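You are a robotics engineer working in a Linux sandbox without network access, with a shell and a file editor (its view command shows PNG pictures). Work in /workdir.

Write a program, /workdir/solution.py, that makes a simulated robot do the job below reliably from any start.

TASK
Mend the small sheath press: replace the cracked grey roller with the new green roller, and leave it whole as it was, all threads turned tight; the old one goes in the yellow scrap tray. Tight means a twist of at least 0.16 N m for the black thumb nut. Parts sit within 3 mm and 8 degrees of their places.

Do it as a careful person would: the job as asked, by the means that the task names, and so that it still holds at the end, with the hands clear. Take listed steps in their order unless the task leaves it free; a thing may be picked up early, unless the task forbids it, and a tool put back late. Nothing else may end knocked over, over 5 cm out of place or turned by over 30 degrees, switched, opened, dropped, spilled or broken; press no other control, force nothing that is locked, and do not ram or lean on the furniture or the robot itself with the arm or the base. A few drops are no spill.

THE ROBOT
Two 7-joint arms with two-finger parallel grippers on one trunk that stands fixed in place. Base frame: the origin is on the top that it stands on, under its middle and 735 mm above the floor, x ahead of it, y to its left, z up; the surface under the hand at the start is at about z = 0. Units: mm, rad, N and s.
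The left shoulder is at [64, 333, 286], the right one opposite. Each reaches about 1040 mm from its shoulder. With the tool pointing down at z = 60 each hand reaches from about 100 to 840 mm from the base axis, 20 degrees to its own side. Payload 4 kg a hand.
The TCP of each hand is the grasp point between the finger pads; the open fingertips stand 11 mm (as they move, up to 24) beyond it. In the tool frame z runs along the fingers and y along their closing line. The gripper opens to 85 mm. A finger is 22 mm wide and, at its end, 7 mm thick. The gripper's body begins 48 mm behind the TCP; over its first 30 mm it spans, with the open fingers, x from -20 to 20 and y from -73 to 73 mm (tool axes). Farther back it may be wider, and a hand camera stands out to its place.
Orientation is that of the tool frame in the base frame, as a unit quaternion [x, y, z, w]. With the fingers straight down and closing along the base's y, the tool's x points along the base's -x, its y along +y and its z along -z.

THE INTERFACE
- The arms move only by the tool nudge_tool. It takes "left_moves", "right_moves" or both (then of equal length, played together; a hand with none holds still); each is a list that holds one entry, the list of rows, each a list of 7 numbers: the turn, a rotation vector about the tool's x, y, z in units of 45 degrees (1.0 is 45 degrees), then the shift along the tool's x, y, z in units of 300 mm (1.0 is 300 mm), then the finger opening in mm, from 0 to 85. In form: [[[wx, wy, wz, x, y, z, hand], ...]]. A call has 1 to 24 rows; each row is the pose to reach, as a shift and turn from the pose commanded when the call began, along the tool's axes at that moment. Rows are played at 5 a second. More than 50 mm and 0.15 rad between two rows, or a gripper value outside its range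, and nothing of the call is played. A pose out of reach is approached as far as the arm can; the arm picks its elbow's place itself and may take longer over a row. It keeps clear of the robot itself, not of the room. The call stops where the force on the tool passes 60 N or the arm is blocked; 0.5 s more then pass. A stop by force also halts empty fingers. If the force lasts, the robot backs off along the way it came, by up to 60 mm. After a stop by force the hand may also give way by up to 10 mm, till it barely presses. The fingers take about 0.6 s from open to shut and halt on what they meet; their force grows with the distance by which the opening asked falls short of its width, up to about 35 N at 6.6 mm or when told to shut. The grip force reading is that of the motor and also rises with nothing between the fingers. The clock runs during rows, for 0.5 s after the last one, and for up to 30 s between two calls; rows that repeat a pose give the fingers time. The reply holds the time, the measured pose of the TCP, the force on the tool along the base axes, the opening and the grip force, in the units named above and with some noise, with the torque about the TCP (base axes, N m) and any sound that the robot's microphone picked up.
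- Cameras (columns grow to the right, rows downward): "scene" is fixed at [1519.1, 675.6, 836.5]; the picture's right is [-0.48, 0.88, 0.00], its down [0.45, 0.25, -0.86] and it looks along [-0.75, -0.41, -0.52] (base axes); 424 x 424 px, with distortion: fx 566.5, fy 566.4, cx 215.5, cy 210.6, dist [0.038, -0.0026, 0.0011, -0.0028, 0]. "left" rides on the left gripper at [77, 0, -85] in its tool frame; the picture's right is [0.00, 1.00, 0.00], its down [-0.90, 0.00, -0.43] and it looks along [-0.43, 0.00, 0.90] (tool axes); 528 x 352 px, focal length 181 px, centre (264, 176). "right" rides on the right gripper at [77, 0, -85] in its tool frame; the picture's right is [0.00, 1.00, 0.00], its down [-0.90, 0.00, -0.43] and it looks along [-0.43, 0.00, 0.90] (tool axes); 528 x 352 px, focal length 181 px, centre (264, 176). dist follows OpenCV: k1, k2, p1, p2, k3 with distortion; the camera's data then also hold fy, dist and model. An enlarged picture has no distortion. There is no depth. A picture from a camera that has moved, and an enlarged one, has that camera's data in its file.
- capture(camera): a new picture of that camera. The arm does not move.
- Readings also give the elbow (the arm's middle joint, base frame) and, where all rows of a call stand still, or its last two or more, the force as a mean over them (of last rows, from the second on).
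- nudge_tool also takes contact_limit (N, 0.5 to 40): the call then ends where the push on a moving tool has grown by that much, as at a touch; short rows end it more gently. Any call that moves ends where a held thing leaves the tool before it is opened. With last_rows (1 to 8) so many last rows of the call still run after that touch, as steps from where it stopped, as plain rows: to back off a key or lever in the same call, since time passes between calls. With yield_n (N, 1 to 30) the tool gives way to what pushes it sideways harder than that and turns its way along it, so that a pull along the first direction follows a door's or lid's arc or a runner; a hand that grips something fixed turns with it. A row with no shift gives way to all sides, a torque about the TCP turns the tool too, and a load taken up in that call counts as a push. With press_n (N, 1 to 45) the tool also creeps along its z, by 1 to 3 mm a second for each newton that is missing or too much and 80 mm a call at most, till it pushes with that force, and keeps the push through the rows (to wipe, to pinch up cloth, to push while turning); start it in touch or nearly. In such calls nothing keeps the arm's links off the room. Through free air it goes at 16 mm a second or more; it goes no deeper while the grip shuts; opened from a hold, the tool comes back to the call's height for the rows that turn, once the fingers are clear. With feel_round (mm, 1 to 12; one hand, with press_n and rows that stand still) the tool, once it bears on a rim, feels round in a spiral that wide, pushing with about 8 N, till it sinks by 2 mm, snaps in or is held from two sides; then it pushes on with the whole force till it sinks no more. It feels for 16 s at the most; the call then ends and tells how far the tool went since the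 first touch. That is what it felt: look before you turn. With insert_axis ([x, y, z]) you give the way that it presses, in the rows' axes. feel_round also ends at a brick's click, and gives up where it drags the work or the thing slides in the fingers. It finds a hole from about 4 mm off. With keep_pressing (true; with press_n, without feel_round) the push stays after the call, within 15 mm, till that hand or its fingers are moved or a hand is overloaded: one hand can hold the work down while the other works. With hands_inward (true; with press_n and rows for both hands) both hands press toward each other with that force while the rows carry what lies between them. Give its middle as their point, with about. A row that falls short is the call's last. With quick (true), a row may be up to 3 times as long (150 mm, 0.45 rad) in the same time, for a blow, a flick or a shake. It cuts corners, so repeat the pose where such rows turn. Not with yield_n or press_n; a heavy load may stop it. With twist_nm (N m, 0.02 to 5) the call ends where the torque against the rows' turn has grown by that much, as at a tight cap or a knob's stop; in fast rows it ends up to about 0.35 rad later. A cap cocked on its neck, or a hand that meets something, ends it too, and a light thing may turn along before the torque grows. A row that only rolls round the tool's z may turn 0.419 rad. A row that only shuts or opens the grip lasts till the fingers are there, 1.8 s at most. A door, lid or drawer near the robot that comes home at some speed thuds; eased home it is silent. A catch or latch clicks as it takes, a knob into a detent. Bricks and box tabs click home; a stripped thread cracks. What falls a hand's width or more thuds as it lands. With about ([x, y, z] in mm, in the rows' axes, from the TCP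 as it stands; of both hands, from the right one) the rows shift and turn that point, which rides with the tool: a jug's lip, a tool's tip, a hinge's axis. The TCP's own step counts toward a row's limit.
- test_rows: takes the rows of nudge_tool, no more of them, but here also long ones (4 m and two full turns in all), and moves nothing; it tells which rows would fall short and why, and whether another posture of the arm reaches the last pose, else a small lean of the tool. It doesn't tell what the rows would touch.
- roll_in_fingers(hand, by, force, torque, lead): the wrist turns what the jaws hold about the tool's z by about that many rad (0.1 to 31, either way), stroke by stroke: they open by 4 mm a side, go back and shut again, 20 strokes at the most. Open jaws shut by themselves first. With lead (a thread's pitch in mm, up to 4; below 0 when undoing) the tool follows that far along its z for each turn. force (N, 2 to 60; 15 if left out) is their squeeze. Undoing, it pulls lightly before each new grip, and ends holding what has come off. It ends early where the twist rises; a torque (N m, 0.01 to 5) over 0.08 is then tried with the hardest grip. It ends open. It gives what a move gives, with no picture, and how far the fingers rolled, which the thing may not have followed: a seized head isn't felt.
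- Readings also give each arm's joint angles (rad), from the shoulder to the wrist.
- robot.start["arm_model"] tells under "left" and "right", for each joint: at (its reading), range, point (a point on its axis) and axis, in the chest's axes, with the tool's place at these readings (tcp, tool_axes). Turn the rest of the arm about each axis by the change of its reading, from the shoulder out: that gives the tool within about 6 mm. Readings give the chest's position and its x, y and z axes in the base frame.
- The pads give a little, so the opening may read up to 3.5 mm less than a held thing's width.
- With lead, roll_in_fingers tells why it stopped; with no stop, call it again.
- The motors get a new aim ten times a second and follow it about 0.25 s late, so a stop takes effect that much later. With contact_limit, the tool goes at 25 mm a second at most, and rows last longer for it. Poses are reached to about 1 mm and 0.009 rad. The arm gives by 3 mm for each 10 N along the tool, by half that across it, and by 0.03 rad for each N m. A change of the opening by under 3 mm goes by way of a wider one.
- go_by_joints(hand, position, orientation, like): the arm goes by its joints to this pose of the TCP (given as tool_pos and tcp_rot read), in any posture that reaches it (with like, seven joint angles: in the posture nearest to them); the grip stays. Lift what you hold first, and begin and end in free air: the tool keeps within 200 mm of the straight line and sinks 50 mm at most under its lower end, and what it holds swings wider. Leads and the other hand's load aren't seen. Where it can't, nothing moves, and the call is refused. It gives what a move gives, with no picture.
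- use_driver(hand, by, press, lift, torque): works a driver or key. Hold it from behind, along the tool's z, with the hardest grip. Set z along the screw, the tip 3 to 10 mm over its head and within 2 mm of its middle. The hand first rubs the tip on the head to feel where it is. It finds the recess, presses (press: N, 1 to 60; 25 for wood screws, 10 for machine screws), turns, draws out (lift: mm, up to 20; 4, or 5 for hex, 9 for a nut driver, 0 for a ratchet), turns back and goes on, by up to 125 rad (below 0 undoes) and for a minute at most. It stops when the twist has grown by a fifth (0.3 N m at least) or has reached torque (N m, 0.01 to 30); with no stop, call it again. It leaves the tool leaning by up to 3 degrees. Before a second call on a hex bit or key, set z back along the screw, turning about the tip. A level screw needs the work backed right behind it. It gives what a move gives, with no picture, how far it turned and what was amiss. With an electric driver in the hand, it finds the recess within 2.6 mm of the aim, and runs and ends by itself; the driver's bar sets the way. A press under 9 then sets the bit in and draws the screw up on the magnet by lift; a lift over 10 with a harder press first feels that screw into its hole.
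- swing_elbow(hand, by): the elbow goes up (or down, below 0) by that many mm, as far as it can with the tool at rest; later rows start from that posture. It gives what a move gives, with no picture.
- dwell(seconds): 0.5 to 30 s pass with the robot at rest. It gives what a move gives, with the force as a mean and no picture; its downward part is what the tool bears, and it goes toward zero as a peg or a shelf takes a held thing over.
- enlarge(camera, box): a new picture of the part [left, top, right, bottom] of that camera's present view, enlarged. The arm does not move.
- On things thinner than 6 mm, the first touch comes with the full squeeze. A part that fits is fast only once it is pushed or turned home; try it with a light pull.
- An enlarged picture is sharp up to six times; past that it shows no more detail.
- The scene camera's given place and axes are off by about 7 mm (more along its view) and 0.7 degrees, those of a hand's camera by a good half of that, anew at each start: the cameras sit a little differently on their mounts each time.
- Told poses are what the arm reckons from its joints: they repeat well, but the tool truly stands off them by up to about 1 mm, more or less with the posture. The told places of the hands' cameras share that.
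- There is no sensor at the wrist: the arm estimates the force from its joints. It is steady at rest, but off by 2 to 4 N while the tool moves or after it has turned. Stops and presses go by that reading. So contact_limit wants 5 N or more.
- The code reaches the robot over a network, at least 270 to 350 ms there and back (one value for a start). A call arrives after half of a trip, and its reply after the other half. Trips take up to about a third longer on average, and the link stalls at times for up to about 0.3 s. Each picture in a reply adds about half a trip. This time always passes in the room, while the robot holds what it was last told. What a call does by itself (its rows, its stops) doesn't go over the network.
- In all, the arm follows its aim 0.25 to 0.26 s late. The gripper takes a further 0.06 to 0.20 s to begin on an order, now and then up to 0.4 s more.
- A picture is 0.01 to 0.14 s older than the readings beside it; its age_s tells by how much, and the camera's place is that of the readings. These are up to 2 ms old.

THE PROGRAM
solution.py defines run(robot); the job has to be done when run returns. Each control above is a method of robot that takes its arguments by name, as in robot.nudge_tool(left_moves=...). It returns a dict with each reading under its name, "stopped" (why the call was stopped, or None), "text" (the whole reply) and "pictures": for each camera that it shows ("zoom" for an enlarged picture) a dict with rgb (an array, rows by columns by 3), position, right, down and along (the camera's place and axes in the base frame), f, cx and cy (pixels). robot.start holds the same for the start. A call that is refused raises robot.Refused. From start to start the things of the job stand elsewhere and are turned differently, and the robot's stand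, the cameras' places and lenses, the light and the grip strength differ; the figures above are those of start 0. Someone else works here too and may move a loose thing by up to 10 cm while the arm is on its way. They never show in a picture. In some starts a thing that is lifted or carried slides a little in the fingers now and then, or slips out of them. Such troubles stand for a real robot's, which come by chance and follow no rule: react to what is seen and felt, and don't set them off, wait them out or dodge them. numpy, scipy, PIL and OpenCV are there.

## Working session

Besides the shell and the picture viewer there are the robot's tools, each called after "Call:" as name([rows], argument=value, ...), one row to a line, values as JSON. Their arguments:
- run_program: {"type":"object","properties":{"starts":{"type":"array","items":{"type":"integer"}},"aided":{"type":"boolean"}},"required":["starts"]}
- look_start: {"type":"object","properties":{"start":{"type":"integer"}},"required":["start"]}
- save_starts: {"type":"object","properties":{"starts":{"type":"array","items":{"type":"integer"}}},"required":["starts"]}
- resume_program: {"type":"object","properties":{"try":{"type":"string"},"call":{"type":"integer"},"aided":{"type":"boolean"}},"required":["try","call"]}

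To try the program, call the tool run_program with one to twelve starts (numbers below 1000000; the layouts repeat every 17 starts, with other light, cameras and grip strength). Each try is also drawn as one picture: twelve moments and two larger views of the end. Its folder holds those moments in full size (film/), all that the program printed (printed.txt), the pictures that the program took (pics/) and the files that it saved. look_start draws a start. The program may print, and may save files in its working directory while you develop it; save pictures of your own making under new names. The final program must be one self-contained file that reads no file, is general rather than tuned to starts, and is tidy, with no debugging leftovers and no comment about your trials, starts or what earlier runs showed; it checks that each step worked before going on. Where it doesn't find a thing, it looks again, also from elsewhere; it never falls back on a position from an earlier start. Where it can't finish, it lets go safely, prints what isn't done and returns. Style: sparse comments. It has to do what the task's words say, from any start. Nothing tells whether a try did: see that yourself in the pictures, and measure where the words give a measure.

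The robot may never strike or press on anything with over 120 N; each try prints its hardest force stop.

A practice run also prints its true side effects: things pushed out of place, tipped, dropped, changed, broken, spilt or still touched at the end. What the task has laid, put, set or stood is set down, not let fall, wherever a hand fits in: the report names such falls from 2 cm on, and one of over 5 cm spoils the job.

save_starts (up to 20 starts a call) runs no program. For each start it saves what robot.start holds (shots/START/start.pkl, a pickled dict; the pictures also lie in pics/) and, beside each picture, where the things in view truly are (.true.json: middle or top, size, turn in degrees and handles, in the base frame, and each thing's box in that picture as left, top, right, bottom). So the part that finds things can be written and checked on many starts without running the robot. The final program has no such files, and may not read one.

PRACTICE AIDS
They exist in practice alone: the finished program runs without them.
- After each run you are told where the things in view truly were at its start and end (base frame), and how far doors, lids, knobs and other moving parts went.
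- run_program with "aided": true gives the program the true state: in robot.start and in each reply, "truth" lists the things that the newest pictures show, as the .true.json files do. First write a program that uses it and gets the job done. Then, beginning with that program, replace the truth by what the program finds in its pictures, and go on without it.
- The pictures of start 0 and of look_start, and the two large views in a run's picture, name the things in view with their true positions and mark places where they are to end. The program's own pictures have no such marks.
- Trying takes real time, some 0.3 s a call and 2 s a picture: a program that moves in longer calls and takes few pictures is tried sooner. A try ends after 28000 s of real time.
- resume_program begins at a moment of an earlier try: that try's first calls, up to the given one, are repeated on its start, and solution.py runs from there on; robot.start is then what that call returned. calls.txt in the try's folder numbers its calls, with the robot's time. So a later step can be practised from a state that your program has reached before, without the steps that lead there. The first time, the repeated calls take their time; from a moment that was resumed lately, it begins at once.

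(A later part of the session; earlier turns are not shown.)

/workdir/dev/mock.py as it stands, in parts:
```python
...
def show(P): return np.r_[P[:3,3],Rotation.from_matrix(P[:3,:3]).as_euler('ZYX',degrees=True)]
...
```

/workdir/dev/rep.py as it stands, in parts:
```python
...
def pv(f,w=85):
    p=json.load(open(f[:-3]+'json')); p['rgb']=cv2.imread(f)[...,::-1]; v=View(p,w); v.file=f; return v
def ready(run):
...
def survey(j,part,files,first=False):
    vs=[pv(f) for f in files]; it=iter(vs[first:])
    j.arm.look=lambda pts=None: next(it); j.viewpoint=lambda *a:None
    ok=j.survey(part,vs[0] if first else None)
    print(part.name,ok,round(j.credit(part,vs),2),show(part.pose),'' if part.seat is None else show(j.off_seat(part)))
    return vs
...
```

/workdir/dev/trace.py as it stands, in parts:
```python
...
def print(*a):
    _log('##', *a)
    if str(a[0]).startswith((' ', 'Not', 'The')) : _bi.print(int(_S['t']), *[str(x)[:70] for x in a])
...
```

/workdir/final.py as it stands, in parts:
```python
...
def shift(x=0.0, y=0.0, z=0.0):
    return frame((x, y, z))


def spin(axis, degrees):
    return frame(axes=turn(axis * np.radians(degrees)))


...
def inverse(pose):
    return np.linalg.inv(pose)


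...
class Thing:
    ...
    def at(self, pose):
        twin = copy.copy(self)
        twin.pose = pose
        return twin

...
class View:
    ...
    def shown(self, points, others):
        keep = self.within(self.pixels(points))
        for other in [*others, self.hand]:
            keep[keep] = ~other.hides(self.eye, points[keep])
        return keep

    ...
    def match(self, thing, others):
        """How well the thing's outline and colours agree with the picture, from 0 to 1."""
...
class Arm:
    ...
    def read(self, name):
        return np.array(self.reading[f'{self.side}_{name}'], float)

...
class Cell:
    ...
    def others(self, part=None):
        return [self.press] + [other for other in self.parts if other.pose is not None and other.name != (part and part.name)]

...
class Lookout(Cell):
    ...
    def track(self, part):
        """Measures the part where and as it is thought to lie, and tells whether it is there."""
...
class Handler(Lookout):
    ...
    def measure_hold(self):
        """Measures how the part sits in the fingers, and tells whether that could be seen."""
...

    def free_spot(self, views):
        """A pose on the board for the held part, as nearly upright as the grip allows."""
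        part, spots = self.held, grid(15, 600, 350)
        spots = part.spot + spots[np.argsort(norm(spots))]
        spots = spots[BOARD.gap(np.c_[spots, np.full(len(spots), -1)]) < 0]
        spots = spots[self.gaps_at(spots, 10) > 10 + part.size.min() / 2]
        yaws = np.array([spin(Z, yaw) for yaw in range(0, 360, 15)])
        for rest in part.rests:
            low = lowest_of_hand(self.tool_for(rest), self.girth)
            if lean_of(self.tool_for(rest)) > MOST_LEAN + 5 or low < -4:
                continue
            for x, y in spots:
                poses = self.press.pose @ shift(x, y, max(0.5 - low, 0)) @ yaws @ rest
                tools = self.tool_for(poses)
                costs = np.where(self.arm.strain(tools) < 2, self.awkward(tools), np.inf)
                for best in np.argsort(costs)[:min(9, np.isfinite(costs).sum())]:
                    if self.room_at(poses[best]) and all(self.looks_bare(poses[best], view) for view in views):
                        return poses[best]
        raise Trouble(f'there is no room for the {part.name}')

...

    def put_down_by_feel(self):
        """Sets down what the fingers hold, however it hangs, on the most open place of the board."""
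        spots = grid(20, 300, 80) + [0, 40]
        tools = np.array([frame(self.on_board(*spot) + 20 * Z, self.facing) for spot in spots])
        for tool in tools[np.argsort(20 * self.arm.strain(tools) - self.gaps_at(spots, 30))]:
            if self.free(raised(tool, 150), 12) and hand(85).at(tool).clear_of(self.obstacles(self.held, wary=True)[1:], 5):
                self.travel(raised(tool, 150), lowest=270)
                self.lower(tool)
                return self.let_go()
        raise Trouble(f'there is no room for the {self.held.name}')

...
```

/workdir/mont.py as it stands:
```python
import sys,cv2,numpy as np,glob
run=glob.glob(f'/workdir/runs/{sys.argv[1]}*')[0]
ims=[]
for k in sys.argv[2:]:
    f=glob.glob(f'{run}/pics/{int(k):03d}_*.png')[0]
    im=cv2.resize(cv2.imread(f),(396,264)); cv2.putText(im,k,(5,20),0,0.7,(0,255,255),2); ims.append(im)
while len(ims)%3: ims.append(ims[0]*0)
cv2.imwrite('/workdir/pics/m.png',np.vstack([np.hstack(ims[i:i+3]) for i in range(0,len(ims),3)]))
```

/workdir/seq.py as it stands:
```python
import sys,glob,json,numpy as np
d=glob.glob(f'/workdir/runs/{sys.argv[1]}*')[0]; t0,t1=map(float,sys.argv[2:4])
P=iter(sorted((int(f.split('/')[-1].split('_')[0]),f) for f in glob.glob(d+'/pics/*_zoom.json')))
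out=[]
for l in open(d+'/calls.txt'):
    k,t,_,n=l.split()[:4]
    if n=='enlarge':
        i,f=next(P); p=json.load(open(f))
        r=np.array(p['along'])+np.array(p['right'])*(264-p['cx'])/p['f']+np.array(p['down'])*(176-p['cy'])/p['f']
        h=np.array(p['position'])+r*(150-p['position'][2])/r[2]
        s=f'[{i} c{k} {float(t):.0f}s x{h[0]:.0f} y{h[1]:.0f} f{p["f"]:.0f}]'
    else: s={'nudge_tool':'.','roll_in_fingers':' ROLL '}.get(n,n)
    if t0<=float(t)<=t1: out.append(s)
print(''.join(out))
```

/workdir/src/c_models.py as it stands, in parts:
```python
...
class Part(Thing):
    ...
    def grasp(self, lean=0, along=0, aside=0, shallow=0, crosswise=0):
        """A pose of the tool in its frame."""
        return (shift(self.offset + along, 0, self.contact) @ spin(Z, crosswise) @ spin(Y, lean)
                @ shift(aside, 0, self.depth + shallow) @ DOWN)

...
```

Call:
run_program(starts=[119,120,121,123,124,125,126,139,144,147])

```text
start 119: the program ran to its end; ended at 2007 s after 617 calls; force stops 0; side effects: none; picture: runs/039_start119/film.png
truly, at the start (base frame, mm): green roller middle [831.0, 156.0, 32.0], turned 174.0 degrees; brass bearing block middle [658.0, 179.0, 138.0], turned 180.0 degrees; red rubber spring middle [657.0, 180.0, 153.0], turned 180.0 degrees; brass bearing block middle [502.0, 179.0, 138.0], turned 180.0 degrees; red rubber spring middle [502.0, 180.0, 153.0], turned 180.0 degrees; top bar middle [580.0, 179.0, 168.0], turned 180.0 degrees; black thumb nut middle [695.0, 179.0, 182.0], turned -180.0 degrees; black thumb nut middle [465.0, 179.0, 182.0], turned -180.0 degrees; cracked grey roller middle [580.0, 178.0, 108.0], turned 180.0 degrees; mangle scrap top [265.0, 169.0,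 16.0], turned -180.0 degrees; sheath press leaflet middle [619.0, -134.0, 133.0], turned 163.0 degrees; small sheath press crank middle [567.0, 178.0, 66.0], turned to 17.3 degrees (shut 0.0, open 360.0); small sheath press middle [580.0, 191.0, 98.0], turned -180.0 degrees; yellow scrap tray middle [265.0, 168.0, 27.0], turned -180.0 degrees; repair work board middle [565.0, 211.0, 17.0], turned -180.0 degrees
truly, at the end (base frame, mm): green roller middle [580.0, 179.0, 108.0], turned -180.0 degrees; brass bearing block middle [658.0, 179.0, 139.0], turned -180.0 degrees; red rubber spring middle [658.0, 178.0, 154.0], turned 163.0 degrees; brass bearing block middle [502.0, 179.0, 139.0], turned -180.0 degrees; red rubber spring middle [502.0, 178.0, 154.0], turned -162.0 degrees; top bar middle [581.0, 178.0, 169.0], turned 180.0 degrees; black thumb nut middle [695.0, 178.0, 182.0], turned 141.0 degrees; black thumb nut middle [465.0, 178.0, 182.0], turned 42.0 degrees; cracked grey roller middle [265.0, 161.0, 36.0], turned -90.0 degrees; mangle scrap top [265.0, 168.0, 16.0], turned 180.0 degrees; small sheath press crank middle [566.0, 180.0, 69.0], turned to 252.6 degrees (shut 0.0, open 360.0); small sheath press middle [580.0, 191.0, 98.0], turned 180.0 degrees; repair work board middle [565.0, 211.0, 17.0], turned 180.0 degrees; sheath press leaflet middle [619.0, -134.0, 133.0], turned 163.0 degrees; yellow scrap tray middle [265.0, 168.0, 27.0], turned 180.0 degrees
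truly, parts that move: small sheath press crank turns from 0 (shut) to 360 (open) degrees: 17.3 at the start, 17.3 to 385.6 on the way, 252.6 at the end
looking for the green roller
looking for the scrap tray
taking off the near nut
taking off the far nut
taking off the top bar
taking off the near block
taking off the far block
scrapping the grey roller
fitting the green roller
  the green roller has slipped out
looking for the green roller
fitting the green roller
looking for the green roller
fitting the near block
looking for the near block
fitting the far block
looking for the far block
fitting the top bar
looking for the top bar
looking for the near block
looking for the far block
fitting the near nut
looking for the near nut
fitting the far nut
looking for the far nut
running down the near nut
looking for the near block
looking for the far block
straightening the far block
looking for the top bar
running down the far nut
looking for the near block
looking for the far block
tightening the near nut
looking for the near nut
tightening the far nut
looking for the far nut
looking for the near nut
looking for the far nut
looking for the top bar
looking for the near block
looking for the far block
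looking for the green roller
looking for the scrap tray
looking for the grey roller
centring the near block
looking for the top bar
looking for the far block
centring the far block
looking for the top bar
looking for the near block
centring the near block
looking for the top bar
looking for the far block
centring the near block
looking for the top bar
looking for the far block
centring the far block
looking for the top bar
looking for the near block
centring the far block
looking for the top bar
looking for the near block
The press is mended.

start 120: the program ran to its end; ended at 1868 s after 566 calls; force stops 0; side effects: none; picture: runs/039_start120/film.png
truly, at the start (base frame, mm): green roller middle [856.0, 152.0, 32.0], turned -116.0 degrees; brass bearing block middle [658.0, 179.0, 139.0], turned -180.0 degrees; red rubber spring middle [658.0, 179.0, 153.0], turned 180.0 degrees; brass bearing block middle [502.0, 179.0, 138.0], turned 180.0 degrees; red rubber spring middle [502.0, 179.0, 153.0], turned -180.0 degrees; top bar middle [580.0, 179.0, 168.0], turned 180.0 degrees; black thumb nut middle [695.0, 179.0, 182.0], turned -180.0 degrees; black thumb nut middle [465.0, 179.0, 182.0], turned -180.0 degrees; cracked grey roller middle [580.0, 178.0, 108.0], turned -180.0 degrees; mangle scrap top [265.0, 169.0, 16.0], turned -180.0 degrees; small sheath press crank middle [567.0, 178.0, 66.0], turned to 10.8 degrees (shut 0.0, open 360.0)
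truly, at the end (base frame, mm): green roller middle [579.0, 179.0, 108.0], turned 180.0 degrees; brass bearing block middle [657.0, 178.0, 138.0], turned 180.0 degrees; red rubber spring middle [657.0, 177.0, 153.0], turned -162.0 degrees; brass bearing block middle [501.0, 179.0, 138.0], turned 180.0 degrees; red rubber spring middle [501.0, 178.0, 153.0], turned -162.0 degrees; top bar middle [579.0, 178.0, 168.0], turned 180.0 degrees; black thumb nut middle [695.0, 179.0, 182.0], turned 140.0 degrees; black thumb nut middle [465.0, 179.0, 182.0], turned 42.0 degrees; cracked grey roller middle [265.0, 169.0, 36.0], turned 90.0 degrees; mangle scrap top [265.0, 168.0, 16.0], turned -180.0 degrees; small sheath press crank middle [567.0, 177.0, 69.0], turned to 127.0 degrees (shut 0.0, open 360.0); small sheath press middle [580.0, 191.0, 98.0], turned 180.0 degrees; repair work board middle [565.0, 211.0, 17.0], turned 180.0 degrees; sheath press leaflet middle [691.0, -94.0, 133.0], turned 178.0 degrees
truly, parts that move: small sheath press crank turns from 0 (shut) to 360 (open) degrees: 10.8 at the start, 10.8 to 378.9 on the way, 127 at the end
looking for the green roller
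looking for the scrap tray
taking off the near nut
taking off the far nut
taking off the top bar
taking off the near block
taking off the far block
scrapping the grey roller
fitting the green roller
looking for the green roller
fitting the near block
looking for the near block
straightening the near block
fitting the far block
looking for the far block
fitting the top bar
  the fingers missed the top bar
looking for the top bar
fitting the top bar
looking for the near block
looking for the far block
straightening the near block
straightening the far block
fitting the top bar
looking for the top bar
looking for the near block
looking for the far block
fitting the near nut
looking for the near nut
fitting the far nut
looking for the far nut
running down the near nut
looking for the near block
looking for the far block
running down the far nut
looking for the near block
looking for the far block
tightening the near nut
looking for the near nut
tightening the far nut
looking for the far nut
looking for the near nut
looking for the far nut
looking for the top bar
looking for the near block
looking for the far block
looking for the green roller
looking for the scrap tray
looking for the grey roller
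centring the near block
looking for the top bar
looking for the far block
The press is mended.

start 121: the program ran to its end; ended at 1677 s after 479 calls; force stops 0; side effects: none; picture: runs/039_start121/film.png
truly, at the start (base frame, mm): green roller middle [953.0, 132.0, 32.0], turned -179.0 degrees; brass bearing block middle [658.0, 178.0, 139.0], turned -180.0 degrees; brass bearing block middle [502.0, 178.0, 139.0], turned 180.0 degrees; red rubber spring middle [502.0, 179.0, 154.0], turned 180.0 degrees; top bar middle [580.0, 179.0, 169.0], turned 180.0 degrees; black thumb nut middle [695.0, 179.0, 182.0], turned -180.0 degrees; black thumb nut middle [465.0, 179.0, 182.0], turned -180.0 degrees; cracked grey roller middle [580.0, 178.0, 108.0], turned -180.0 degrees; mangle scrap top [265.0, 169.0, 16.0], turned -180.0 degrees; small sheath press crank middle [567.0, 178.0, 66.0], turned to 9.1 degrees (shut 0.0, open 360.0); yellow scrap tray middle [265.0, 168.0, 27.0], turned -180.0 degrees; small sheath press middle [580.0, 191.0, 98.0], turned -180.0 degrees; sheath press leaflet middle [741.0, -106.0, 133.0], turned 173.0 degrees; repair work board middle [565.0, 211.0, 17.0], turned -180.0 degrees
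truly, at the end (base frame, mm): green roller middle [580.0, 178.0, 108.0], turned 180.0 degrees; brass bearing block middle [658.0, 179.0, 138.0], turned 180.0 degrees; red rubber spring middle [658.0, 180.0, 153.0], turned 137.0 degrees; brass bearing block middle [502.0, 179.0, 138.0], turned -180.0 degrees; red rubber spring middle [502.0, 180.0, 153.0], turned -177.0 degrees; top bar middle [580.0, 179.0, 168.0], turned 180.0 degrees; black thumb nut middle [695.0, 178.0, 182.0], turned 141.0 degrees; black thumb nut middle [465.0, 179.0, 182.0], turned 71.0 degrees; cracked grey roller middle [266.0, 169.0, 36.0], turned 90.0 degrees; mangle scrap top [265.0, 168.0, 16.0], turned -180.0 degrees; small sheath press crank middle [566.0, 180.0, 69.0], turned to 587.8 degrees (shut 0.0, open 360.0); small sheath press middle [580.0, 191.0, 98.0], turned 180.0 degrees; repair work board middle [565.0, 211.0, 17.0], turned 180.0 degrees; sheath press leaflet middle [741.0, -106.0, 133.0], turned 173.0 degrees
truly, parts that move: small sheath press crank turns from 0 (shut) to 360 (open) degrees: 9.1 at the start, 9.1 to 587.8 on the way, 587.8 at the end
looking for the green roller
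looking for the scrap tray
taking off the near nut
taking off the far nut
taking off the top bar
taking off the near block
taking off the far block
scrapping the grey roller
fitting the green roller
fitting the green roller
looking for the green roller
fitting the near block
looking for the near block
fitting the far block
looking for the far block
fitting the top bar
looking for the top bar
looking for the near block
looking for the far block
fitting the near nut
looking for the near nut
fitting the far nut
looking for the far nut
running down the near nut
looking for the near block
looking for the far block
running down the far nut
looking for the near block
looking for the far block
tightening the near nut
looking for the near nut
tightening the far nut
looking for the far nut
looking for the near nut
looking for the far nut
looking for the top bar
looking for the near block
looking for the far block
looking for the green roller
looking for the scrap tray
looking for the grey roller
centring the near block
looking for the top bar
looking for the far block
The press is mended.

start 123: the program ran to its end; ended at 2083 s after 579 calls; force stops 0; side effects: none; picture: runs/039_start123/film.png
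truly, at the start (base frame, mm): green roller middle [928.0, 157.0, 32.0], turned 126.0 degrees; brass bearing block middle [658.0, 179.0, 138.0], turned 180.0 degrees; red rubber spring middle [658.0, 180.0, 153.0], turned -180.0 degrees; brass bearing block middle [502.0, 179.0, 138.0], turned 180.0 degrees; red rubber spring middle [502.0, 180.0, 153.0], turned -180.0 degrees; top bar middle [580.0, 179.0, 168.0], turned 180.0 degrees; black thumb nut middle [695.0, 179.0, 182.0], turned -180.0 degrees; black thumb nut middle [465.0, 179.0, 182.0], turned -180.0 degrees; cracked grey roller middle [580.0, 178.0, 108.0], turned 180.0 degrees; mangle scrap top [265.0, 169.0, 16.0], turned -180.0 degrees; yellow scrap tray middle [265.0, 168.0, 27.0], turned -180.0 degrees; small sheath press crank middle [567.0, 178.0, 66.0], turned to 16.7 degrees (shut 0.0, open 360.0); small sheath press middle [580.0, 191.0, 98.0], turned -180.0 degrees
truly, at the end (base frame, mm): green roller middle [580.0, 178.0, 108.0], turned 180.0 degrees; brass bearing block middle [658.0, 179.0, 138.0], turned 180.0 degrees; red rubber spring middle [658.0, 180.0, 153.0], turned 126.0 degrees; brass bearing block middle [502.0, 178.0, 138.0], turned 180.0 degrees; red rubber spring middle [503.0, 179.0, 153.0], turned -124.0 degrees; top bar middle [581.0, 179.0, 168.0], turned 180.0 degrees; black thumb nut middle [695.0, 178.0, 182.0], turned 140.0 degrees; black thumb nut middle [465.0, 178.0, 182.0], turned 42.0 degrees; cracked grey roller middle [265.0, 167.0, 36.0], turned 90.0 degrees; mangle scrap top [265.0, 168.0, 16.0], turned -180.0 degrees; small sheath press crank middle [566.0, 180.0, 67.0], turned to 652.0 degrees (shut 0.0, open 360.0); small sheath press middle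 [580.0, 191.0, 98.0], turned 180.0 degrees; repair work board middle [565.0, 211.0, 17.0], turned 180.0 degrees; sheath press leaflet middle [696.0, -119.0, 133.0], turned 173.0 degrees
truly, parts that move: small sheath press crank turns from 0 (shut) to 360 (open) degrees: 16.7 at the start, 16.7 to 652 on the way, 652 at the end
looking for the green roller
looking for the scrap tray
taking off the near nut
taking off the far nut
taking off the top bar
taking off the near block
taking off the far block
scrapping the grey roller
fitting the green roller
looking for the green roller
fitting the near block
looking for the near block
fitting the far block
looking for the far block
fitting the top bar
looking for the top bar
looking for the near block
looking for the far block
straightening the near block
looking for the top bar
fitting the near nut
looking for the near nut
fitting the far nut
looking for the far nut
running down the near nut
looking for the near block
looking for the far block
running down the far nut
looking for the near block
looking for the far block
easing the far nut
straightening the far block
looking for the top bar
running down the far nut
looking for the near block
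looking for the far block
tightening the near nut
looking for the near nut
tightening the far nut
looking for the far nut
looking for the near nut
looking for the far nut
looking for the top bar
looking for the near block
looking for the far block
looking for the green roller
looking for the scrap tray
looking for the grey roller
centring the far block
looking for the top bar
looking for the near block
centring the near block
looking for the top bar
looking for the far block
The press is mended.

start 124: the program ran to its end; ended at 1884 s after 581 calls; force stops 0; side effects: none; picture: runs/039_start124/film.png
truly, at the start (base frame, mm): green roller middle [948.0, 206.0, 32.0], turned 4.0 degrees; brass bearing block middle [658.0, 179.0, 138.0], turned -180.0 degrees; red rubber spring middle [658.0, 180.0, 153.0], turned 180.0 degrees; brass bearing block middle [502.0, 179.0, 138.0], turned -180.0 degrees; red rubber spring middle [502.0, 180.0, 153.0], turned -180.0 degrees; top bar middle [580.0, 179.0, 168.0], turned 180.0 degrees; black thumb nut middle [695.0, 179.0, 182.0], turned -180.0 degrees; black thumb nut middle [465.0, 179.0, 182.0], turned -180.0 degrees; cracked grey roller middle [580.0, 178.0, 108.0], turned -180.0 degrees; mangle scrap top [265.0, 169.0, 16.0], turned 180.0 degrees; yellow scrap tray middle [265.0, 168.0, 27.0], turned 180.0 degrees
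truly, at the end (base frame, mm): green roller middle [580.0, 178.0, 108.0], turned 0.0 degrees; brass bearing block middle [658.0, 179.0, 138.0], turned 180.0 degrees; red rubber spring middle [658.0, 180.0, 153.0], turned 162.0 degrees; brass bearing block middle [502.0, 178.0, 139.0], turned 180.0 degrees; red rubber spring middle [502.0, 179.0, 154.0], turned -171.0 degrees; top bar middle [580.0, 179.0, 168.0], turned 180.0 degrees; black thumb nut middle [695.0, 178.0, 182.0], turned 141.0 degrees; black thumb nut middle [465.0, 178.0, 182.0], turned 40.0 degrees; cracked grey roller middle [264.0, 170.0, 36.0], turned -90.0 degrees; mangle scrap top [265.0, 169.0, 16.0], turned -180.0 degrees; small sheath press crank middle [566.0, 177.0, 68.0], turned to 454.8 degrees (shut 0.0, open 360.0); small sheath press middle [580.0, 191.0, 98.0], turned 180.0 degrees; repair work board middle [565.0, 211.0, 17.0], turned 180.0 degrees; sheath press leaflet middle [647.0, -149.0, 133.0], turned -174.0 degrees
truly, parts that move: small sheath press crank turns from 0 (shut) to 360 (open) degrees: 16.1 at the start, 16.1 to 454.8 on the way, 454.8 at the end
looking for the green roller
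looking for the scrap tray
taking off the near nut
taking off the far nut
taking off the top bar
taking off the near block
taking off the far block
scrapping the grey roller
fitting the green roller
fitting the green roller
looking for the green roller
fitting the near block
looking for the near block
fitting the far block
looking for the far block
fitting the top bar
looking for the top bar
looking for the near block
looking for the far block
straightening the near block
looking for the top bar
straightening the far block
looking for the top bar
fitting the near nut
looking for the near nut
fitting the far nut
looking for the far nut
running down the near nut
looking for the near block
looking for the far block
straightening the far block
looking for the top bar
running down the far nut
looking for the near block
looking for the far block
tightening the near nut
looking for the near nut
tightening the far nut
looking for the far nut
looking for the near nut
looking for the far nut
looking for the top bar
looking for the near block
looking for the far block
looking for the green roller
looking for the scrap tray
looking for the grey roller
centring the near block
looking for the top bar
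looking for the far block
centring the far block
looking for the top bar
looking for the near block
centring the near block
looking for the top bar
looking for the far block
The press is mended.

start 125: the program ran to its end; ended at 1611 s after 465 calls; force stops 0; side effects: none; picture: runs/039_start125/film.png
truly, at the start (base frame, mm): green roller middle [895.0, 141.0, 32.0], turned -45.0 degrees; brass bearing block middle [658.0, 178.0, 138.0], turned 180.0 degrees; red rubber spring middle [657.0, 178.0, 153.0], turned 180.0 degrees; brass bearing block middle [502.0, 178.0, 138.0], turned 180.0 degrees; red rubber spring middle [503.0, 177.0, 153.0], turned 180.0 degrees; top bar middle [580.0, 178.0, 168.0], turned -180.0 degrees; black thumb nut middle [695.0, 179.0, 182.0], turned -180.0 degrees; black thumb nut middle [465.0, 179.0, 182.0], turned -180.0 degrees; cracked grey roller middle [580.0, 179.0, 108.0], turned -180.0 degrees; mangle scrap top [265.0, 169.0, 16.0], turned -180.0 degrees; sheath press leaflet middle [636.0, -114.0, 133.0], turned 170.0 degrees; small sheath press crank middle [567.0, 179.0, 66.0], turned to -0.1 degrees (shut 0.0, open 360.0); small sheath press middle [580.0, 191.0, 98.0], turned -180.0 degrees
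truly, at the end (base frame, mm): green roller middle [580.0, 179.0, 108.0], turned 0.0 degrees; brass bearing block middle [658.0, 178.0, 139.0], turned -180.0 degrees; red rubber spring middle [658.0, 178.0, 154.0], turned -168.0 degrees; brass bearing block middle [502.0, 178.0, 139.0], turned -180.0 degrees; red rubber spring middle [503.0, 178.0, 154.0], turned 147.0 degrees; top bar middle [580.0, 178.0, 169.0], turned 180.0 degrees; black thumb nut middle [695.0, 178.0, 182.0], turned 143.0 degrees; black thumb nut middle [465.0, 179.0, 182.0], turned 39.0 degrees; cracked grey roller middle [265.0, 169.0, 36.0], turned -90.0 degrees; mangle scrap top [265.0, 168.0, 16.0], turned 180.0 degrees; yellow scrap tray middle [265.0, 168.0, 27.0], turned 180.0 degrees; small sheath press crank middle [567.0, 178.0, 66.0], turned to -348.2 degrees (shut 0.0, open 360.0); small sheath press middle [580.0, 191.0, 98.0], turned 180.0 degrees; repair work board middle [565.0, 211.0, 17.0], turned 180.0 degrees
truly, parts that move: small sheath press crank turns from 0 (shut) to 360 (open) degrees: -0.1 at the start, -383.7 to -0.1 on the way, -348.2 at the end
looking for the green roller
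looking for the scrap tray
taking off the near nut
taking off the far nut
taking off the top bar
taking off the near block
taking off the far block
scrapping the grey roller
fitting the green roller
looking for the green roller
fitting the near block
looking for the near block
straightening the near block
fitting the far block
looking for the far block
fitting the top bar
looking for the top bar
looking for the near block
looking for the far block
fitting the near nut
looking for the near nut
fitting the far nut
looking for the far nut
running down the near nut
looking for the near block
looking for the far block
straightening the far block
looking for the top bar
running down the far nut
looking for the near block
looking for the far block
tightening the near nut
looking for the near nut
tightening the far nut
looking for the far nut
looking for the near nut
looking for the far nut
looking for the top bar
looking for the near block
looking for the far block
looking for the green roller
looking for the scrap tray
looking for the grey roller
The press is mended.

start 126: the program ran to its end; ended at 1983 s after 630 calls; force stops 0; side effects: none; picture: runs/039_start126/film.png
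truly, at the start (base frame, mm): green roller middle [797.0, 275.0, 32.0], turned 42.0 degrees; brass bearing block middle [658.0, 179.0, 138.0], turned -180.0 degrees; red rubber spring middle [658.0, 180.0, 153.0], turned 180.0 degrees; brass bearing block middle [502.0, 179.0, 138.0], turned 180.0 degrees; red rubber spring middle [502.0, 180.0, 153.0], turned -180.0 degrees; top bar middle [580.0, 179.0, 168.0], turned -180.0 degrees; black thumb nut middle [695.0, 179.0, 182.0], turned -180.0 degrees; black thumb nut middle [465.0, 179.0, 182.0], turned -180.0 degrees; cracked grey roller middle [580.0, 178.0, 108.0], turned -180.0 degrees; mangle scrap top [265.0, 169.0, 16.0], turned -180.0 degrees; sheath press leaflet middle [611.0, -114.0, 133.0], turned 177.0 degrees; small sheath press crank middle [567.0, 178.0, 66.0], turned to 18.2 degrees (shut 0.0, open 360.0); yellow scrap tray middle [265.0, 168.0, 27.0], turned -180.0 degrees; small sheath press middle [580.0, 191.0, 98.0], turned -180.0 degrees
truly, at the end (base frame, mm): green roller middle [580.0, 179.0, 108.0], turned 0.0 degrees; brass bearing block middle [658.0, 178.0, 138.0], turned 180.0 degrees; red rubber spring middle [658.0, 177.0, 153.0], turned -179.0 degrees; brass bearing block middle [502.0, 179.0, 138.0], turned 180.0 degrees; red rubber spring middle [503.0, 178.0, 153.0], turned -145.0 degrees; top bar middle [580.0, 178.0, 168.0], turned -180.0 degrees; black thumb nut middle [695.0, 179.0, 182.0], turned 140.0 degrees; black thumb nut middle [465.0, 179.0, 182.0], turned 42.0 degrees; cracked grey roller middle [264.0, 170.0, 36.0], turned 90.0 degrees; mangle scrap top [265.0, 168.0, 16.0], turned 180.0 degrees; small sheath press crank middle [566.0, 177.0, 67.0],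 turned to 409.5 degrees (shut 0.0, open 360.0); small sheath press middle [580.0, 191.0, 98.0], turned 180.0 degrees; repair work board middle [565.0, 211.0, 17.0], turned 180.0 degrees; sheath press leaflet middle [611.0, -114.0, 133.0], turned 177.0 degrees
truly, parts that move: small sheath press crank turns from 0 (shut) to 360 (open) degrees: 18.2 at the start, 18.2 to 412.4 on the way, 409.5 at the end
looking for the green roller
looking for the scrap tray
taking off the near nut
taking off the far nut
taking off the top bar
taking off the near block
taking off the far block
scrapping the grey roller
  the grey roller has slipped out
looking for the grey roller
scrapping the grey roller
fitting the green roller
looking for the green roller
fitting the near block
looking for the near block
fitting the far block
looking for the far block
fitting the top bar
  the top bar does not go in
looking for the top bar
looking for the near block
looking for the far block
straightening the near block
straightening the far block
fitting the top bar
  the top bar has slipped out
looking for the near nut
looking for the far nut
looking for the top bar
looking for the near block
looking for the far block
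looking for the green roller
looking for the scrap tray
looking for the grey roller
fitting the top bar
looking for the top bar
looking for the near block
looking for the far block
fitting the near nut
looking for the near nut
fitting the far nut
looking for the far nut
running down the near nut
looking for the near block
looking for the far block
running down the far nut
looking for the near block
looking for the far block
tightening the near nut
looking for the near nut
tightening the far nut
looking for the far nut
looking for the near nut
looking for the far nut
looking for the top bar
looking for the near block
looking for the far block
looking for the green roller
looking for the scrap tray
looking for the grey roller
centring the near block
looking for the top bar
looking for the far block
The press is mended.

start 139: the program ran to its end; ended at 1744 s after 537 calls; force stops 0; side effects: none; picture: runs/039_start139/film.png
truly, at the start (base frame, mm): green roller middle [899.0, 195.0, 32.0], turned 139.0 degrees; brass bearing block middle [658.0, 179.0, 138.0], turned 180.0 degrees; brass bearing block middle [502.0, 179.0, 138.0], turned 180.0 degrees; top bar middle [580.0, 179.0, 168.0], turned -180.0 degrees; black thumb nut middle [695.0, 179.0, 182.0], turned -180.0 degrees; black thumb nut middle [465.0, 179.0, 182.0], turned -180.0 degrees; cracked grey roller middle [580.0, 178.0, 108.0], turned 180.0 degrees; mangle scrap top [265.0, 169.0, 16.0], turned -180.0 degrees; yellow scrap tray middle [265.0, 168.0, 27.0], turned -180.0 degrees
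truly, at the end (base frame, mm): green roller middle [580.0, 179.0, 108.0], turned -180.0 degrees; brass bearing block middle [657.0, 178.0, 138.0], turned 180.0 degrees; red rubber spring middle [657.0, 177.0, 153.0], turned -163.0 degrees; brass bearing block middle [502.0, 179.0, 138.0], turned -180.0 degrees; red rubber spring middle [502.0, 178.0, 153.0], turned -162.0 degrees; top bar middle [580.0, 178.0, 168.0], turned -180.0 degrees; black thumb nut middle [695.0, 178.0, 182.0], turned 132.0 degrees; black thumb nut middle [465.0, 178.0, 182.0], turned 42.0 degrees; cracked grey roller middle [264.0, 169.0, 36.0], turned -90.0 degrees; mangle scrap top [265.0, 168.0, 16.0], turned -180.0 degrees; small sheath press crank middle [567.0, 179.0, 70.0], turned to 190.9 degrees (shut 0.0, open 360.0); small sheath press middle [580.0, 191.0, 98.0], turned 180.0 degrees; repair work board middle [565.0, 211.0, 17.0], turned -180.0 degrees; sheath press leaflet middle [751.0, -91.0, 133.0], turned 179.0 degrees
truly, parts that move: small sheath press crank turns from 0 (shut) to 360 (open) degrees: 16.9 at the start, 16.9 to 376.5 on the way, 190.9 at the end
looking for the green roller
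looking for the scrap tray
taking off the near nut
taking off the far nut
taking off the top bar
taking off the near block
taking off the far block
scrapping the grey roller
fitting the green roller
looking for the green roller
fitting the near block
looking for the near block
fitting the far block
looking for the far block
straightening the far block
fitting the top bar
looking for the top bar
looking for the near block
looking for the far block
straightening the near block
looking for the top bar
fitting the near nut
looking for the near nut
fitting the far nut
looking for the far nut
running down the near nut
looking for the near block
looking for the far block
running down the far nut
looking for the near block
looking for the far block
tightening the near nut
looking for the near nut
tightening the far nut
looking for the far nut
looking for the near nut
looking for the far nut
looking for the top bar
looking for the near block
looking for the far block
looking for the green roller
looking for the scrap tray
looking for the grey roller
centring the near block
  the near block cannot be gripped where it lies
looking for the near block
centring the far block
looking for the top bar
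looking for the near block
centring the near block
looking for the top bar
looking for the far block
The press is mended.

start 144: the program ran to its end; ended at 1826 s after 587 calls; force stops 0; side effects: none; picture: runs/039_start144/film.png
truly, at the start (base frame, mm): green roller middle [900.0, 227.0, 32.0], turned -143.0 degrees; brass bearing block middle [658.0, 178.0, 138.0], turned 180.0 degrees; red rubber spring middle [658.0, 177.0, 153.0], turned 180.0 degrees; brass bearing block middle [502.0, 178.0, 138.0], turned -180.0 degrees; red rubber spring middle [502.0, 178.0, 153.0], turned 180.0 degrees; top bar middle [580.0, 178.0, 168.0], turned 180.0 degrees; black thumb nut middle [695.0, 179.0, 182.0], turned -180.0 degrees; black thumb nut middle [465.0, 179.0, 182.0], turned -180.0 degrees; cracked grey roller middle [580.0, 179.0, 108.0], turned 180.0 degrees; mangle scrap top [265.0, 169.0, 16.0], turned -180.0 degrees; sheath press leaflet middle [701.0, -100.0, 133.0], turned 176.0 degrees; small sheath press crank middle [567.0, 178.0, 66.0], turned to 0.7 degrees (shut 0.0, open 360.0); small sheath press middle [580.0, 191.0, 98.0], turned -180.0 degrees; yellow scrap tray middle [265.0, 168.0, 27.0], turned -180.0 degrees
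truly, at the end (base frame, mm): green roller middle [580.0, 178.0, 108.0], turned 180.0 degrees; brass bearing block middle [657.0, 179.0, 138.0], turned -180.0 degrees; red rubber spring middle [657.0, 180.0, 153.0], turned 176.0 degrees; brass bearing block middle [502.0, 178.0, 138.0], turned 180.0 degrees; red rubber spring middle [501.0, 178.0, 153.0], turned 161.0 degrees; top bar middle [579.0, 179.0, 168.0], turned 180.0 degrees; black thumb nut middle [695.0, 178.0, 182.0], turned 140.0 degrees; black thumb nut middle [465.0, 179.0, 182.0], turned 40.0 degrees; cracked grey roller middle [265.0, 167.0, 36.0], turned -90.0 degrees; mangle scrap top [265.0, 169.0, 16.0], turned -180.0 degrees; small sheath press crank middle [567.0, 177.0, 69.0], turned to -235.2 degrees (shut 0.0, open 360.0); small sheath press middle [580.0, 191.0, 98.0], turned 180.0 degrees; repair work board middle [565.0, 211.0, 17.0], turned 180.0 degrees; sheath press leaflet middle [701.0, -100.0, 133.0], turned 176.0 degrees
truly, parts that move: small sheath press crank turns from 0 (shut) to 360 (open) degrees: 0.7 at the start, -355.6 to 0.7 on the way, -235.2 at the end
looking for the green roller
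looking for the scrap tray
taking off the near nut
taking off the far nut
taking off the top bar
taking off the near block
taking off the far block
scrapping the grey roller
fitting the green roller
looking for the green roller
fitting the near block
looking for the near block
straightening the near block
fitting the far block
looking for the far block
fitting the top bar
looking for the top bar
looking for the near block
looking for the far block
straightening the near block
looking for the top bar
straightening the far block
looking for the top bar
fitting the near nut
looking for the near nut
fitting the far nut
looking for the far nut
running down the near nut
looking for the near block
looking for the far block
running down the far nut
looking for the near block
looking for the far block
tightening the near nut
looking for the near nut
tightening the far nut
looking for the far nut
looking for the near nut
looking for the far nut
looking for the top bar
looking for the near block
looking for the far block
looking for the green roller
looking for the scrap tray
looking for the grey roller
centring the near block
looking for the top bar
looking for the far block
centring the far block
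looking for the top bar
looking for the near block
centring the near block
looking for the top bar
looking for the far block
The press is mended.

start 147: the program ran to its end; ended at 722 s after 163 calls; force stops 0; side effects: none; picture: runs/039_start147/film.png
truly, at the start (base frame, mm): green roller middle [809.0, 142.0, 32.0], turned -168.0 degrees; brass bearing block middle [658.0, 178.0, 138.0], turned -180.0 degrees; brass bearing block middle [502.0, 178.0, 138.0], turned -180.0 degrees; red rubber spring middle [503.0, 177.0, 153.0], turned -180.0 degrees; top bar middle [580.0, 178.0, 168.0], turned 180.0 degrees; black thumb nut middle [695.0, 179.0, 182.0], turned -180.0 degrees; black thumb nut middle [465.0, 179.0, 182.0], turned -180.0 degrees; cracked grey roller middle [580.0, 179.0, 108.0], turned -180.0 degrees; mangle scrap top [265.0, 169.0, 16.0], turned -180.0 degrees; small sheath press crank middle [567.0, 178.0, 66.0], turned to 0.5 degrees (shut 0.0, open 360.0); yellow scrap tray middle [265.0, 168.0, 27.0], turned -180.0 degrees; small sheath press middle [580.0, 191.0, 98.0], turned -180.0 degrees; sheath press leaflet middle [703.0, -102.0, 133.0], turned -172.0 degrees
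truly, at the end (base frame, mm): green roller middle [809.0, 142.0, 32.0], turned -168.0 degrees; brass bearing block middle [530.0, 329.0, 33.0], turned 180.0 degrees; red rubber spring middle [530.0, 329.0, 48.0], turned -168.0 degrees; brass bearing block middle [485.0, 329.0, 33.0], turned 180.0 degrees; red rubber spring middle [486.0, 329.0, 48.0], turned 166.0 degrees; top bar middle [695.0, 334.0, 17.0], turned -180.0 degrees; black thumb nut middle [441.0, 328.0, 20.0], turned 142.0 degrees; black thumb nut middle [396.0, 328.0, 20.0], turned 43.0 degrees; cracked grey roller middle [264.0, 162.0, 36.0], turned -91.0 degrees; mangle scrap top [265.0, 168.0, 16.0], turned -180.0 degrees; yellow scrap tray middle [265.0, 168.0, 27.0], turned -180.0 degrees; small sheath press crank middle [567.0, 179.0, 66.0], turned to -364.0 degrees (shut 0.0, open 360.0); small sheath press middle [580.0, 191.0, 98.0], turned -180.0 degrees; repair work board middle [565.0, 211.0, 17.0], turned -180.0 degrees
truly, parts that move: small sheath press crank turns from 0 (shut) to 360 (open) degrees: 0.5 at the start, -364 to 0.5 on the way, -364 at the end
looking for the green roller
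looking for the scrap tray
taking off the near nut
taking off the far nut
taking off the top bar
taking off the near block
taking off the far block
scrapping the grey roller
  the scrap tray does not stay in its place
  there is no room for the grey roller
  there is no room for the grey roller
  there is no room for the grey roller
  there is no room for the grey roller
  there is no room for the grey roller
  there is no room for the grey roller
  there is no room for the grey roller
  there is no room for the grey roller
  there is no room for the grey roller
  there is no room for the grey roller
  there is no room for the grey roller
  there is no room for the grey roller
  there is no room for the grey roller
  there is no room for the grey roller
  there is no room for the grey roller
  there is no room for the grey roller
  there is no room for the grey roller
  there is no room for the grey roller
  there is no room for the grey roller
  there is no room for the grey roller
  there is no room for the grey roller
  there is no room for the grey roller
  there is no room for the grey roller
  there is no room for the grey roller
  there is no room for the grey roller
  there is no room for the grey roller
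  there is no room for the grey roller
  there is no room for the grey roller
  there is no room for the grey roller
  there is no room for the grey roller
Not done: the green roller is not in its place; the near block is not in its place; the far block is not in its place; the top bar is not in its place; the near nut is not in its place; the far nut is not in its place; the near nut is not tight; the far nut is not tight; the grey roller is not in the tray
```

```bash
cd /workdir && cp final.py final_039.py && python3 seq.py 039_start147 0 110; echo; python3 seq.py 039_start147 600 9999; tail -12 runs/039_start147/calls.txt; echo; grep roll_in runs/039_start121/calls.txt; echo; grep roll_in runs/039_start125/calls.txt;  tail -1 runs/039_start121/calls.txt
```

```text
.go_by_joints..[6 c5 12s x459 y301 f1026][7 c6 13s x461 y132 f1078]..[11 c9 16s x432 y389 f767][12 c10 17s x434 y52 f1078][13 c11 18s x551 y201 f181][14 c12 25s x598 y192 f343].[17 c14 30s x612 y220 f354]..[21 c17 37s x586 y167 f366].[24 c19 41s x622 y198 f261].[26 c21 43s x699 y185 f922].[29 c23 46s x491 y185 f640].[32 c25 53s x832 y208 f181][33 c26 55s x833 y174 f475].[36 c28 60s x771 y86 f628].[39 c30 68s x276 y199 f181][40 c31 72s x322 y188 f413].[43 c33 76s x267 y104 f366].[46 c35 87s x451 y177 f1078]..

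.[125 c106 602s x477 y177 f805].[128 c108 606s x541 y329 f181].[130 c110 608s x559 y329 f795].....[136 c116 616s x541 y330 f1078].[138 c118 619s x661 y178 f1084]....[143 c123 627s x633 y177 f795].[145 c125 631s x586 y331 f181].[147 c127 633s x604 y330 f795].....[154 c133 641s x588 y331 f1078].[156 c135 644s x620 y179 f318]....[161 c140 654s x609 y180 f217][162 c141 654s x654 y180 f461].[164 c143 660s x273 y228 f303].[166 c145 662s x271 y221 f304].[168 c147 664s x269 y227 f305].[170 c149 665s x270 y220 f302][171 c150 666s x272 y196 f218][172 c151 667s x271 y237 f458][173 c152 670s x272 y196 f218][174 c153 670s x271 y237 f461][175 c154 701s x272 y196 f218][177 c155 701s x271 y237 f461]......[184 c162 719s x265 y224 f320].
152 669.7 s enlarge
153 670.3 s enlarge
154 700.9 s enlarge
155 701.4 s enlarge
156 709.0 s nudge_tool
157 713.2 s nudge_tool
158 714.6 s nudge_tool
159 715.9 s nudge_tool
160 717.9 s nudge_tool
161 719.0 s nudge_tool
162 719.4 s enlarge
163 721.6 s nudge_tool

38 162.1 s roll_in_fingers
41 231.5 s roll_in_fingers
44 298.5 s roll_in_fingers
68 417.8 s roll_in_fingers
70 499.6 s roll_in_fingers
72 562.7 s roll_in_fingers
341 1065.4 s roll_in_fingers
343 1119.4 s roll_in_fingers
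345 1196.6 s roll_in_fingers
368 1292.8 s roll_in_fingers
370 1344.9 s roll_in_fingers
372 1397.8 s roll_in_fingers
396 1463.2 s roll_in_fingers
409 1499.0 s roll_in_fingers

38 160.8 s roll_in_fingers
41 229.6 s roll_in_fingers
44 296.4 s roll_in_fingers
63 393.3 s roll_in_fingers
65 474.8 s roll_in_fingers
67 537.3 s roll_in_fingers
332 1029.5 s roll_in_fingers
335 1100.0 s roll_in_fingers
379 1263.8 s roll_in_fingers
381 1316.1 s roll_in_fingers
383 1367.6 s roll_in_fingers
406 1435.3 s roll_in_fingers
419 1481.0 s roll_in_fingers
479 1676.8 s nudge_tool
```

View /workdir/runs/039_start147/film.png

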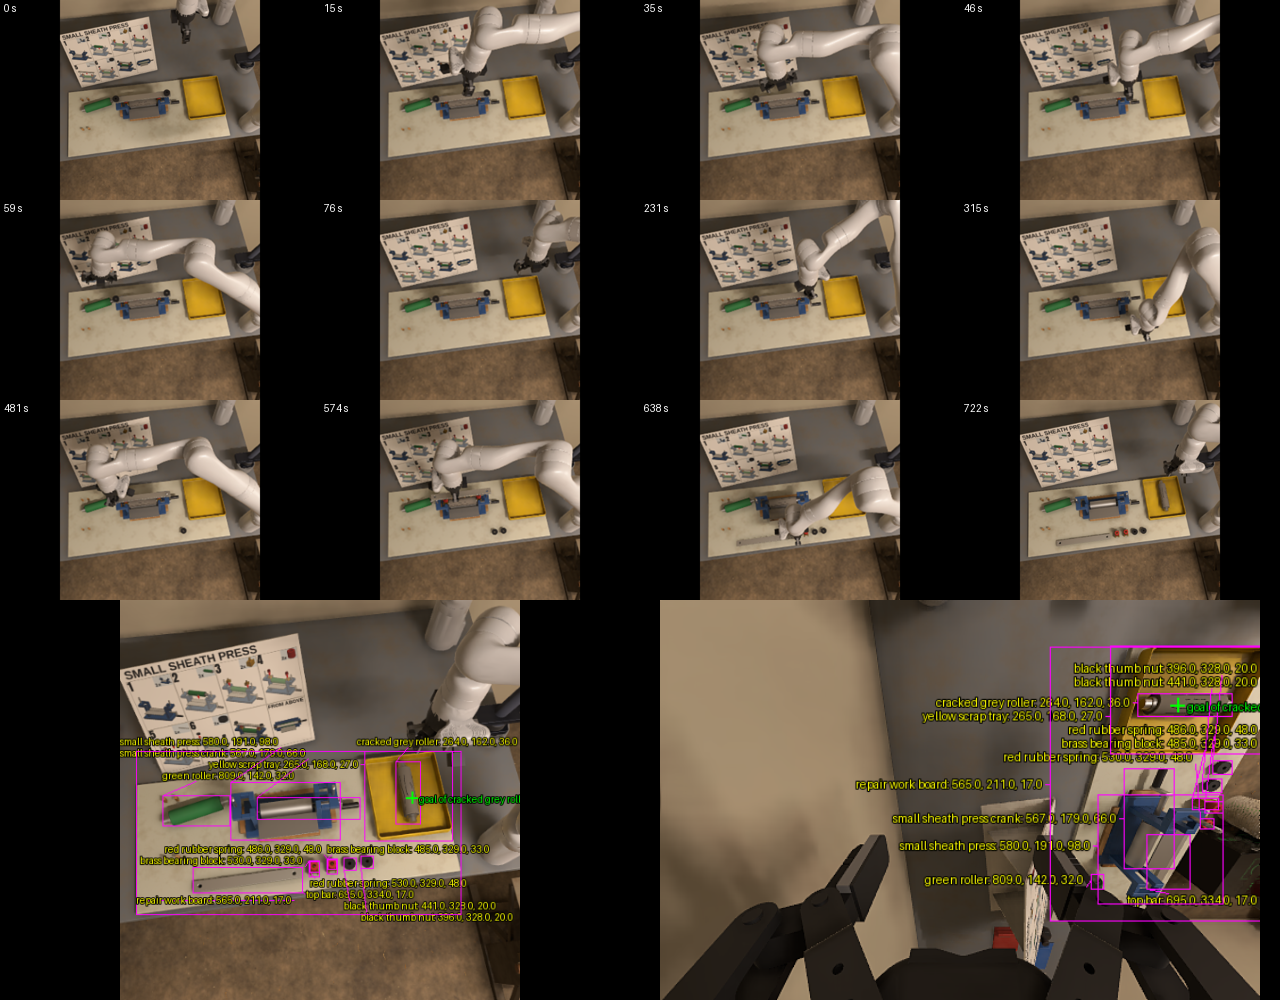

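```bash
cd /workdir && python3 mont.py 039_start147 164 166 168 170 171 172 && cat > /tmp/r147.py <<'E'
exec(open('/workdir/dev/rep.py').read())
import time
j,P=ready('039_start147')
j.tray.pose=shift(265,169,12); survey(j,j.tray,[P[40],P[43]],first=False)
j.new.pose=shift(809,142,32)@spin(Z,-168)
j.blocks[0].pose=shift(485,329,12);j.blocks[1].pose=shift(530,329,12); j.bar.pose=shift(695,334,17); j.nuts[0].pose=shift(396,328,20); j.nuts[1].pose=shift(441,328,20)
o=j.old; j.held=o; j.hold=inverse(o.grasp()); j.girth=40
v=pv(P[161],40); print('tool',show(v.tool))
class A(Arm):
    pose=property(lambda s:s.P)
it=iter([pv(P[161],40),pv(P[162],40)]); j.arm.__class__=A; j.arm.P=v.tool; j.arm.aim=v.tool; j.W=40; j.arm.opening=0
j.arm.look=lambda pts=None: next(it)
print(j.measure_hold(), show(j.hold))
for k in (164,166,168,170):
    v=pv(P[k],40); j.arm.look=lambda pts=None:v; j.arm.P=j.arm.aim=v.tool
    ok=j.track(j.tray); print(k,ok,show(j.tray.pose),'match',round(v.match(j.tray,j.others(j.tray)),2),'shown',v.shown(j.tray.points,j.others(j.tray)).mean(),'true match',round(v.match(j.tray.at(shift(265,168.5,12)),j.others(j.tray)),2))
for name in ('free_spot','put_down_by_feel'):
    t=time.time()
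    try: print(name,getattr(j,name)(*([[]] if name=='free_spot' else [])))
    except Exception as e: print(name,repr(e),time.time()-t)
pickle.dump((j.hold,j.arm.P),open('/tmp/h147.pkl','wb'))
E
python3 /tmp/r147.py
```

```text
press [579.95 179.37  10.9    0.05   0.    -0.  ] mount [-2.17  0.01  9.1  -0.07 -0.39  0.11]
scrap tray True 0.73 [265.21 169.6   11.3    0.05   0.07  -0.1 ] 
tool [ 579.86  178.99  169.55   -0.14   -0.11 -179.87]
True [   0.08   -0.1    14.86   -0.25   -0.06 -180.  ]
164 True [264.6  162.63  10.99  -0.04  -0.67   0.07] match 0.72 shown 0.7054794520547946 true match 0.68
166 True [264.09 169.1   10.86  -0.02  -1.95   0.16] match 0.73 shown 0.7705479452054794 true match 0.67
168 True [264.42 162.29  11.    -0.11  -1.39   0.16] match 0.73 shown 0.6997716894977168 true match 0.7
170 True [264.4  161.76  10.92  -0.06  -1.5    0.23] match 0.71 shown 0.7534246575342466 true match 0.67
free_spot Trouble('there is no room for the grey roller') 1.863424301147461
put_down_by_feel Trouble('there is no room for the grey roller') 0.6665105819702148
```

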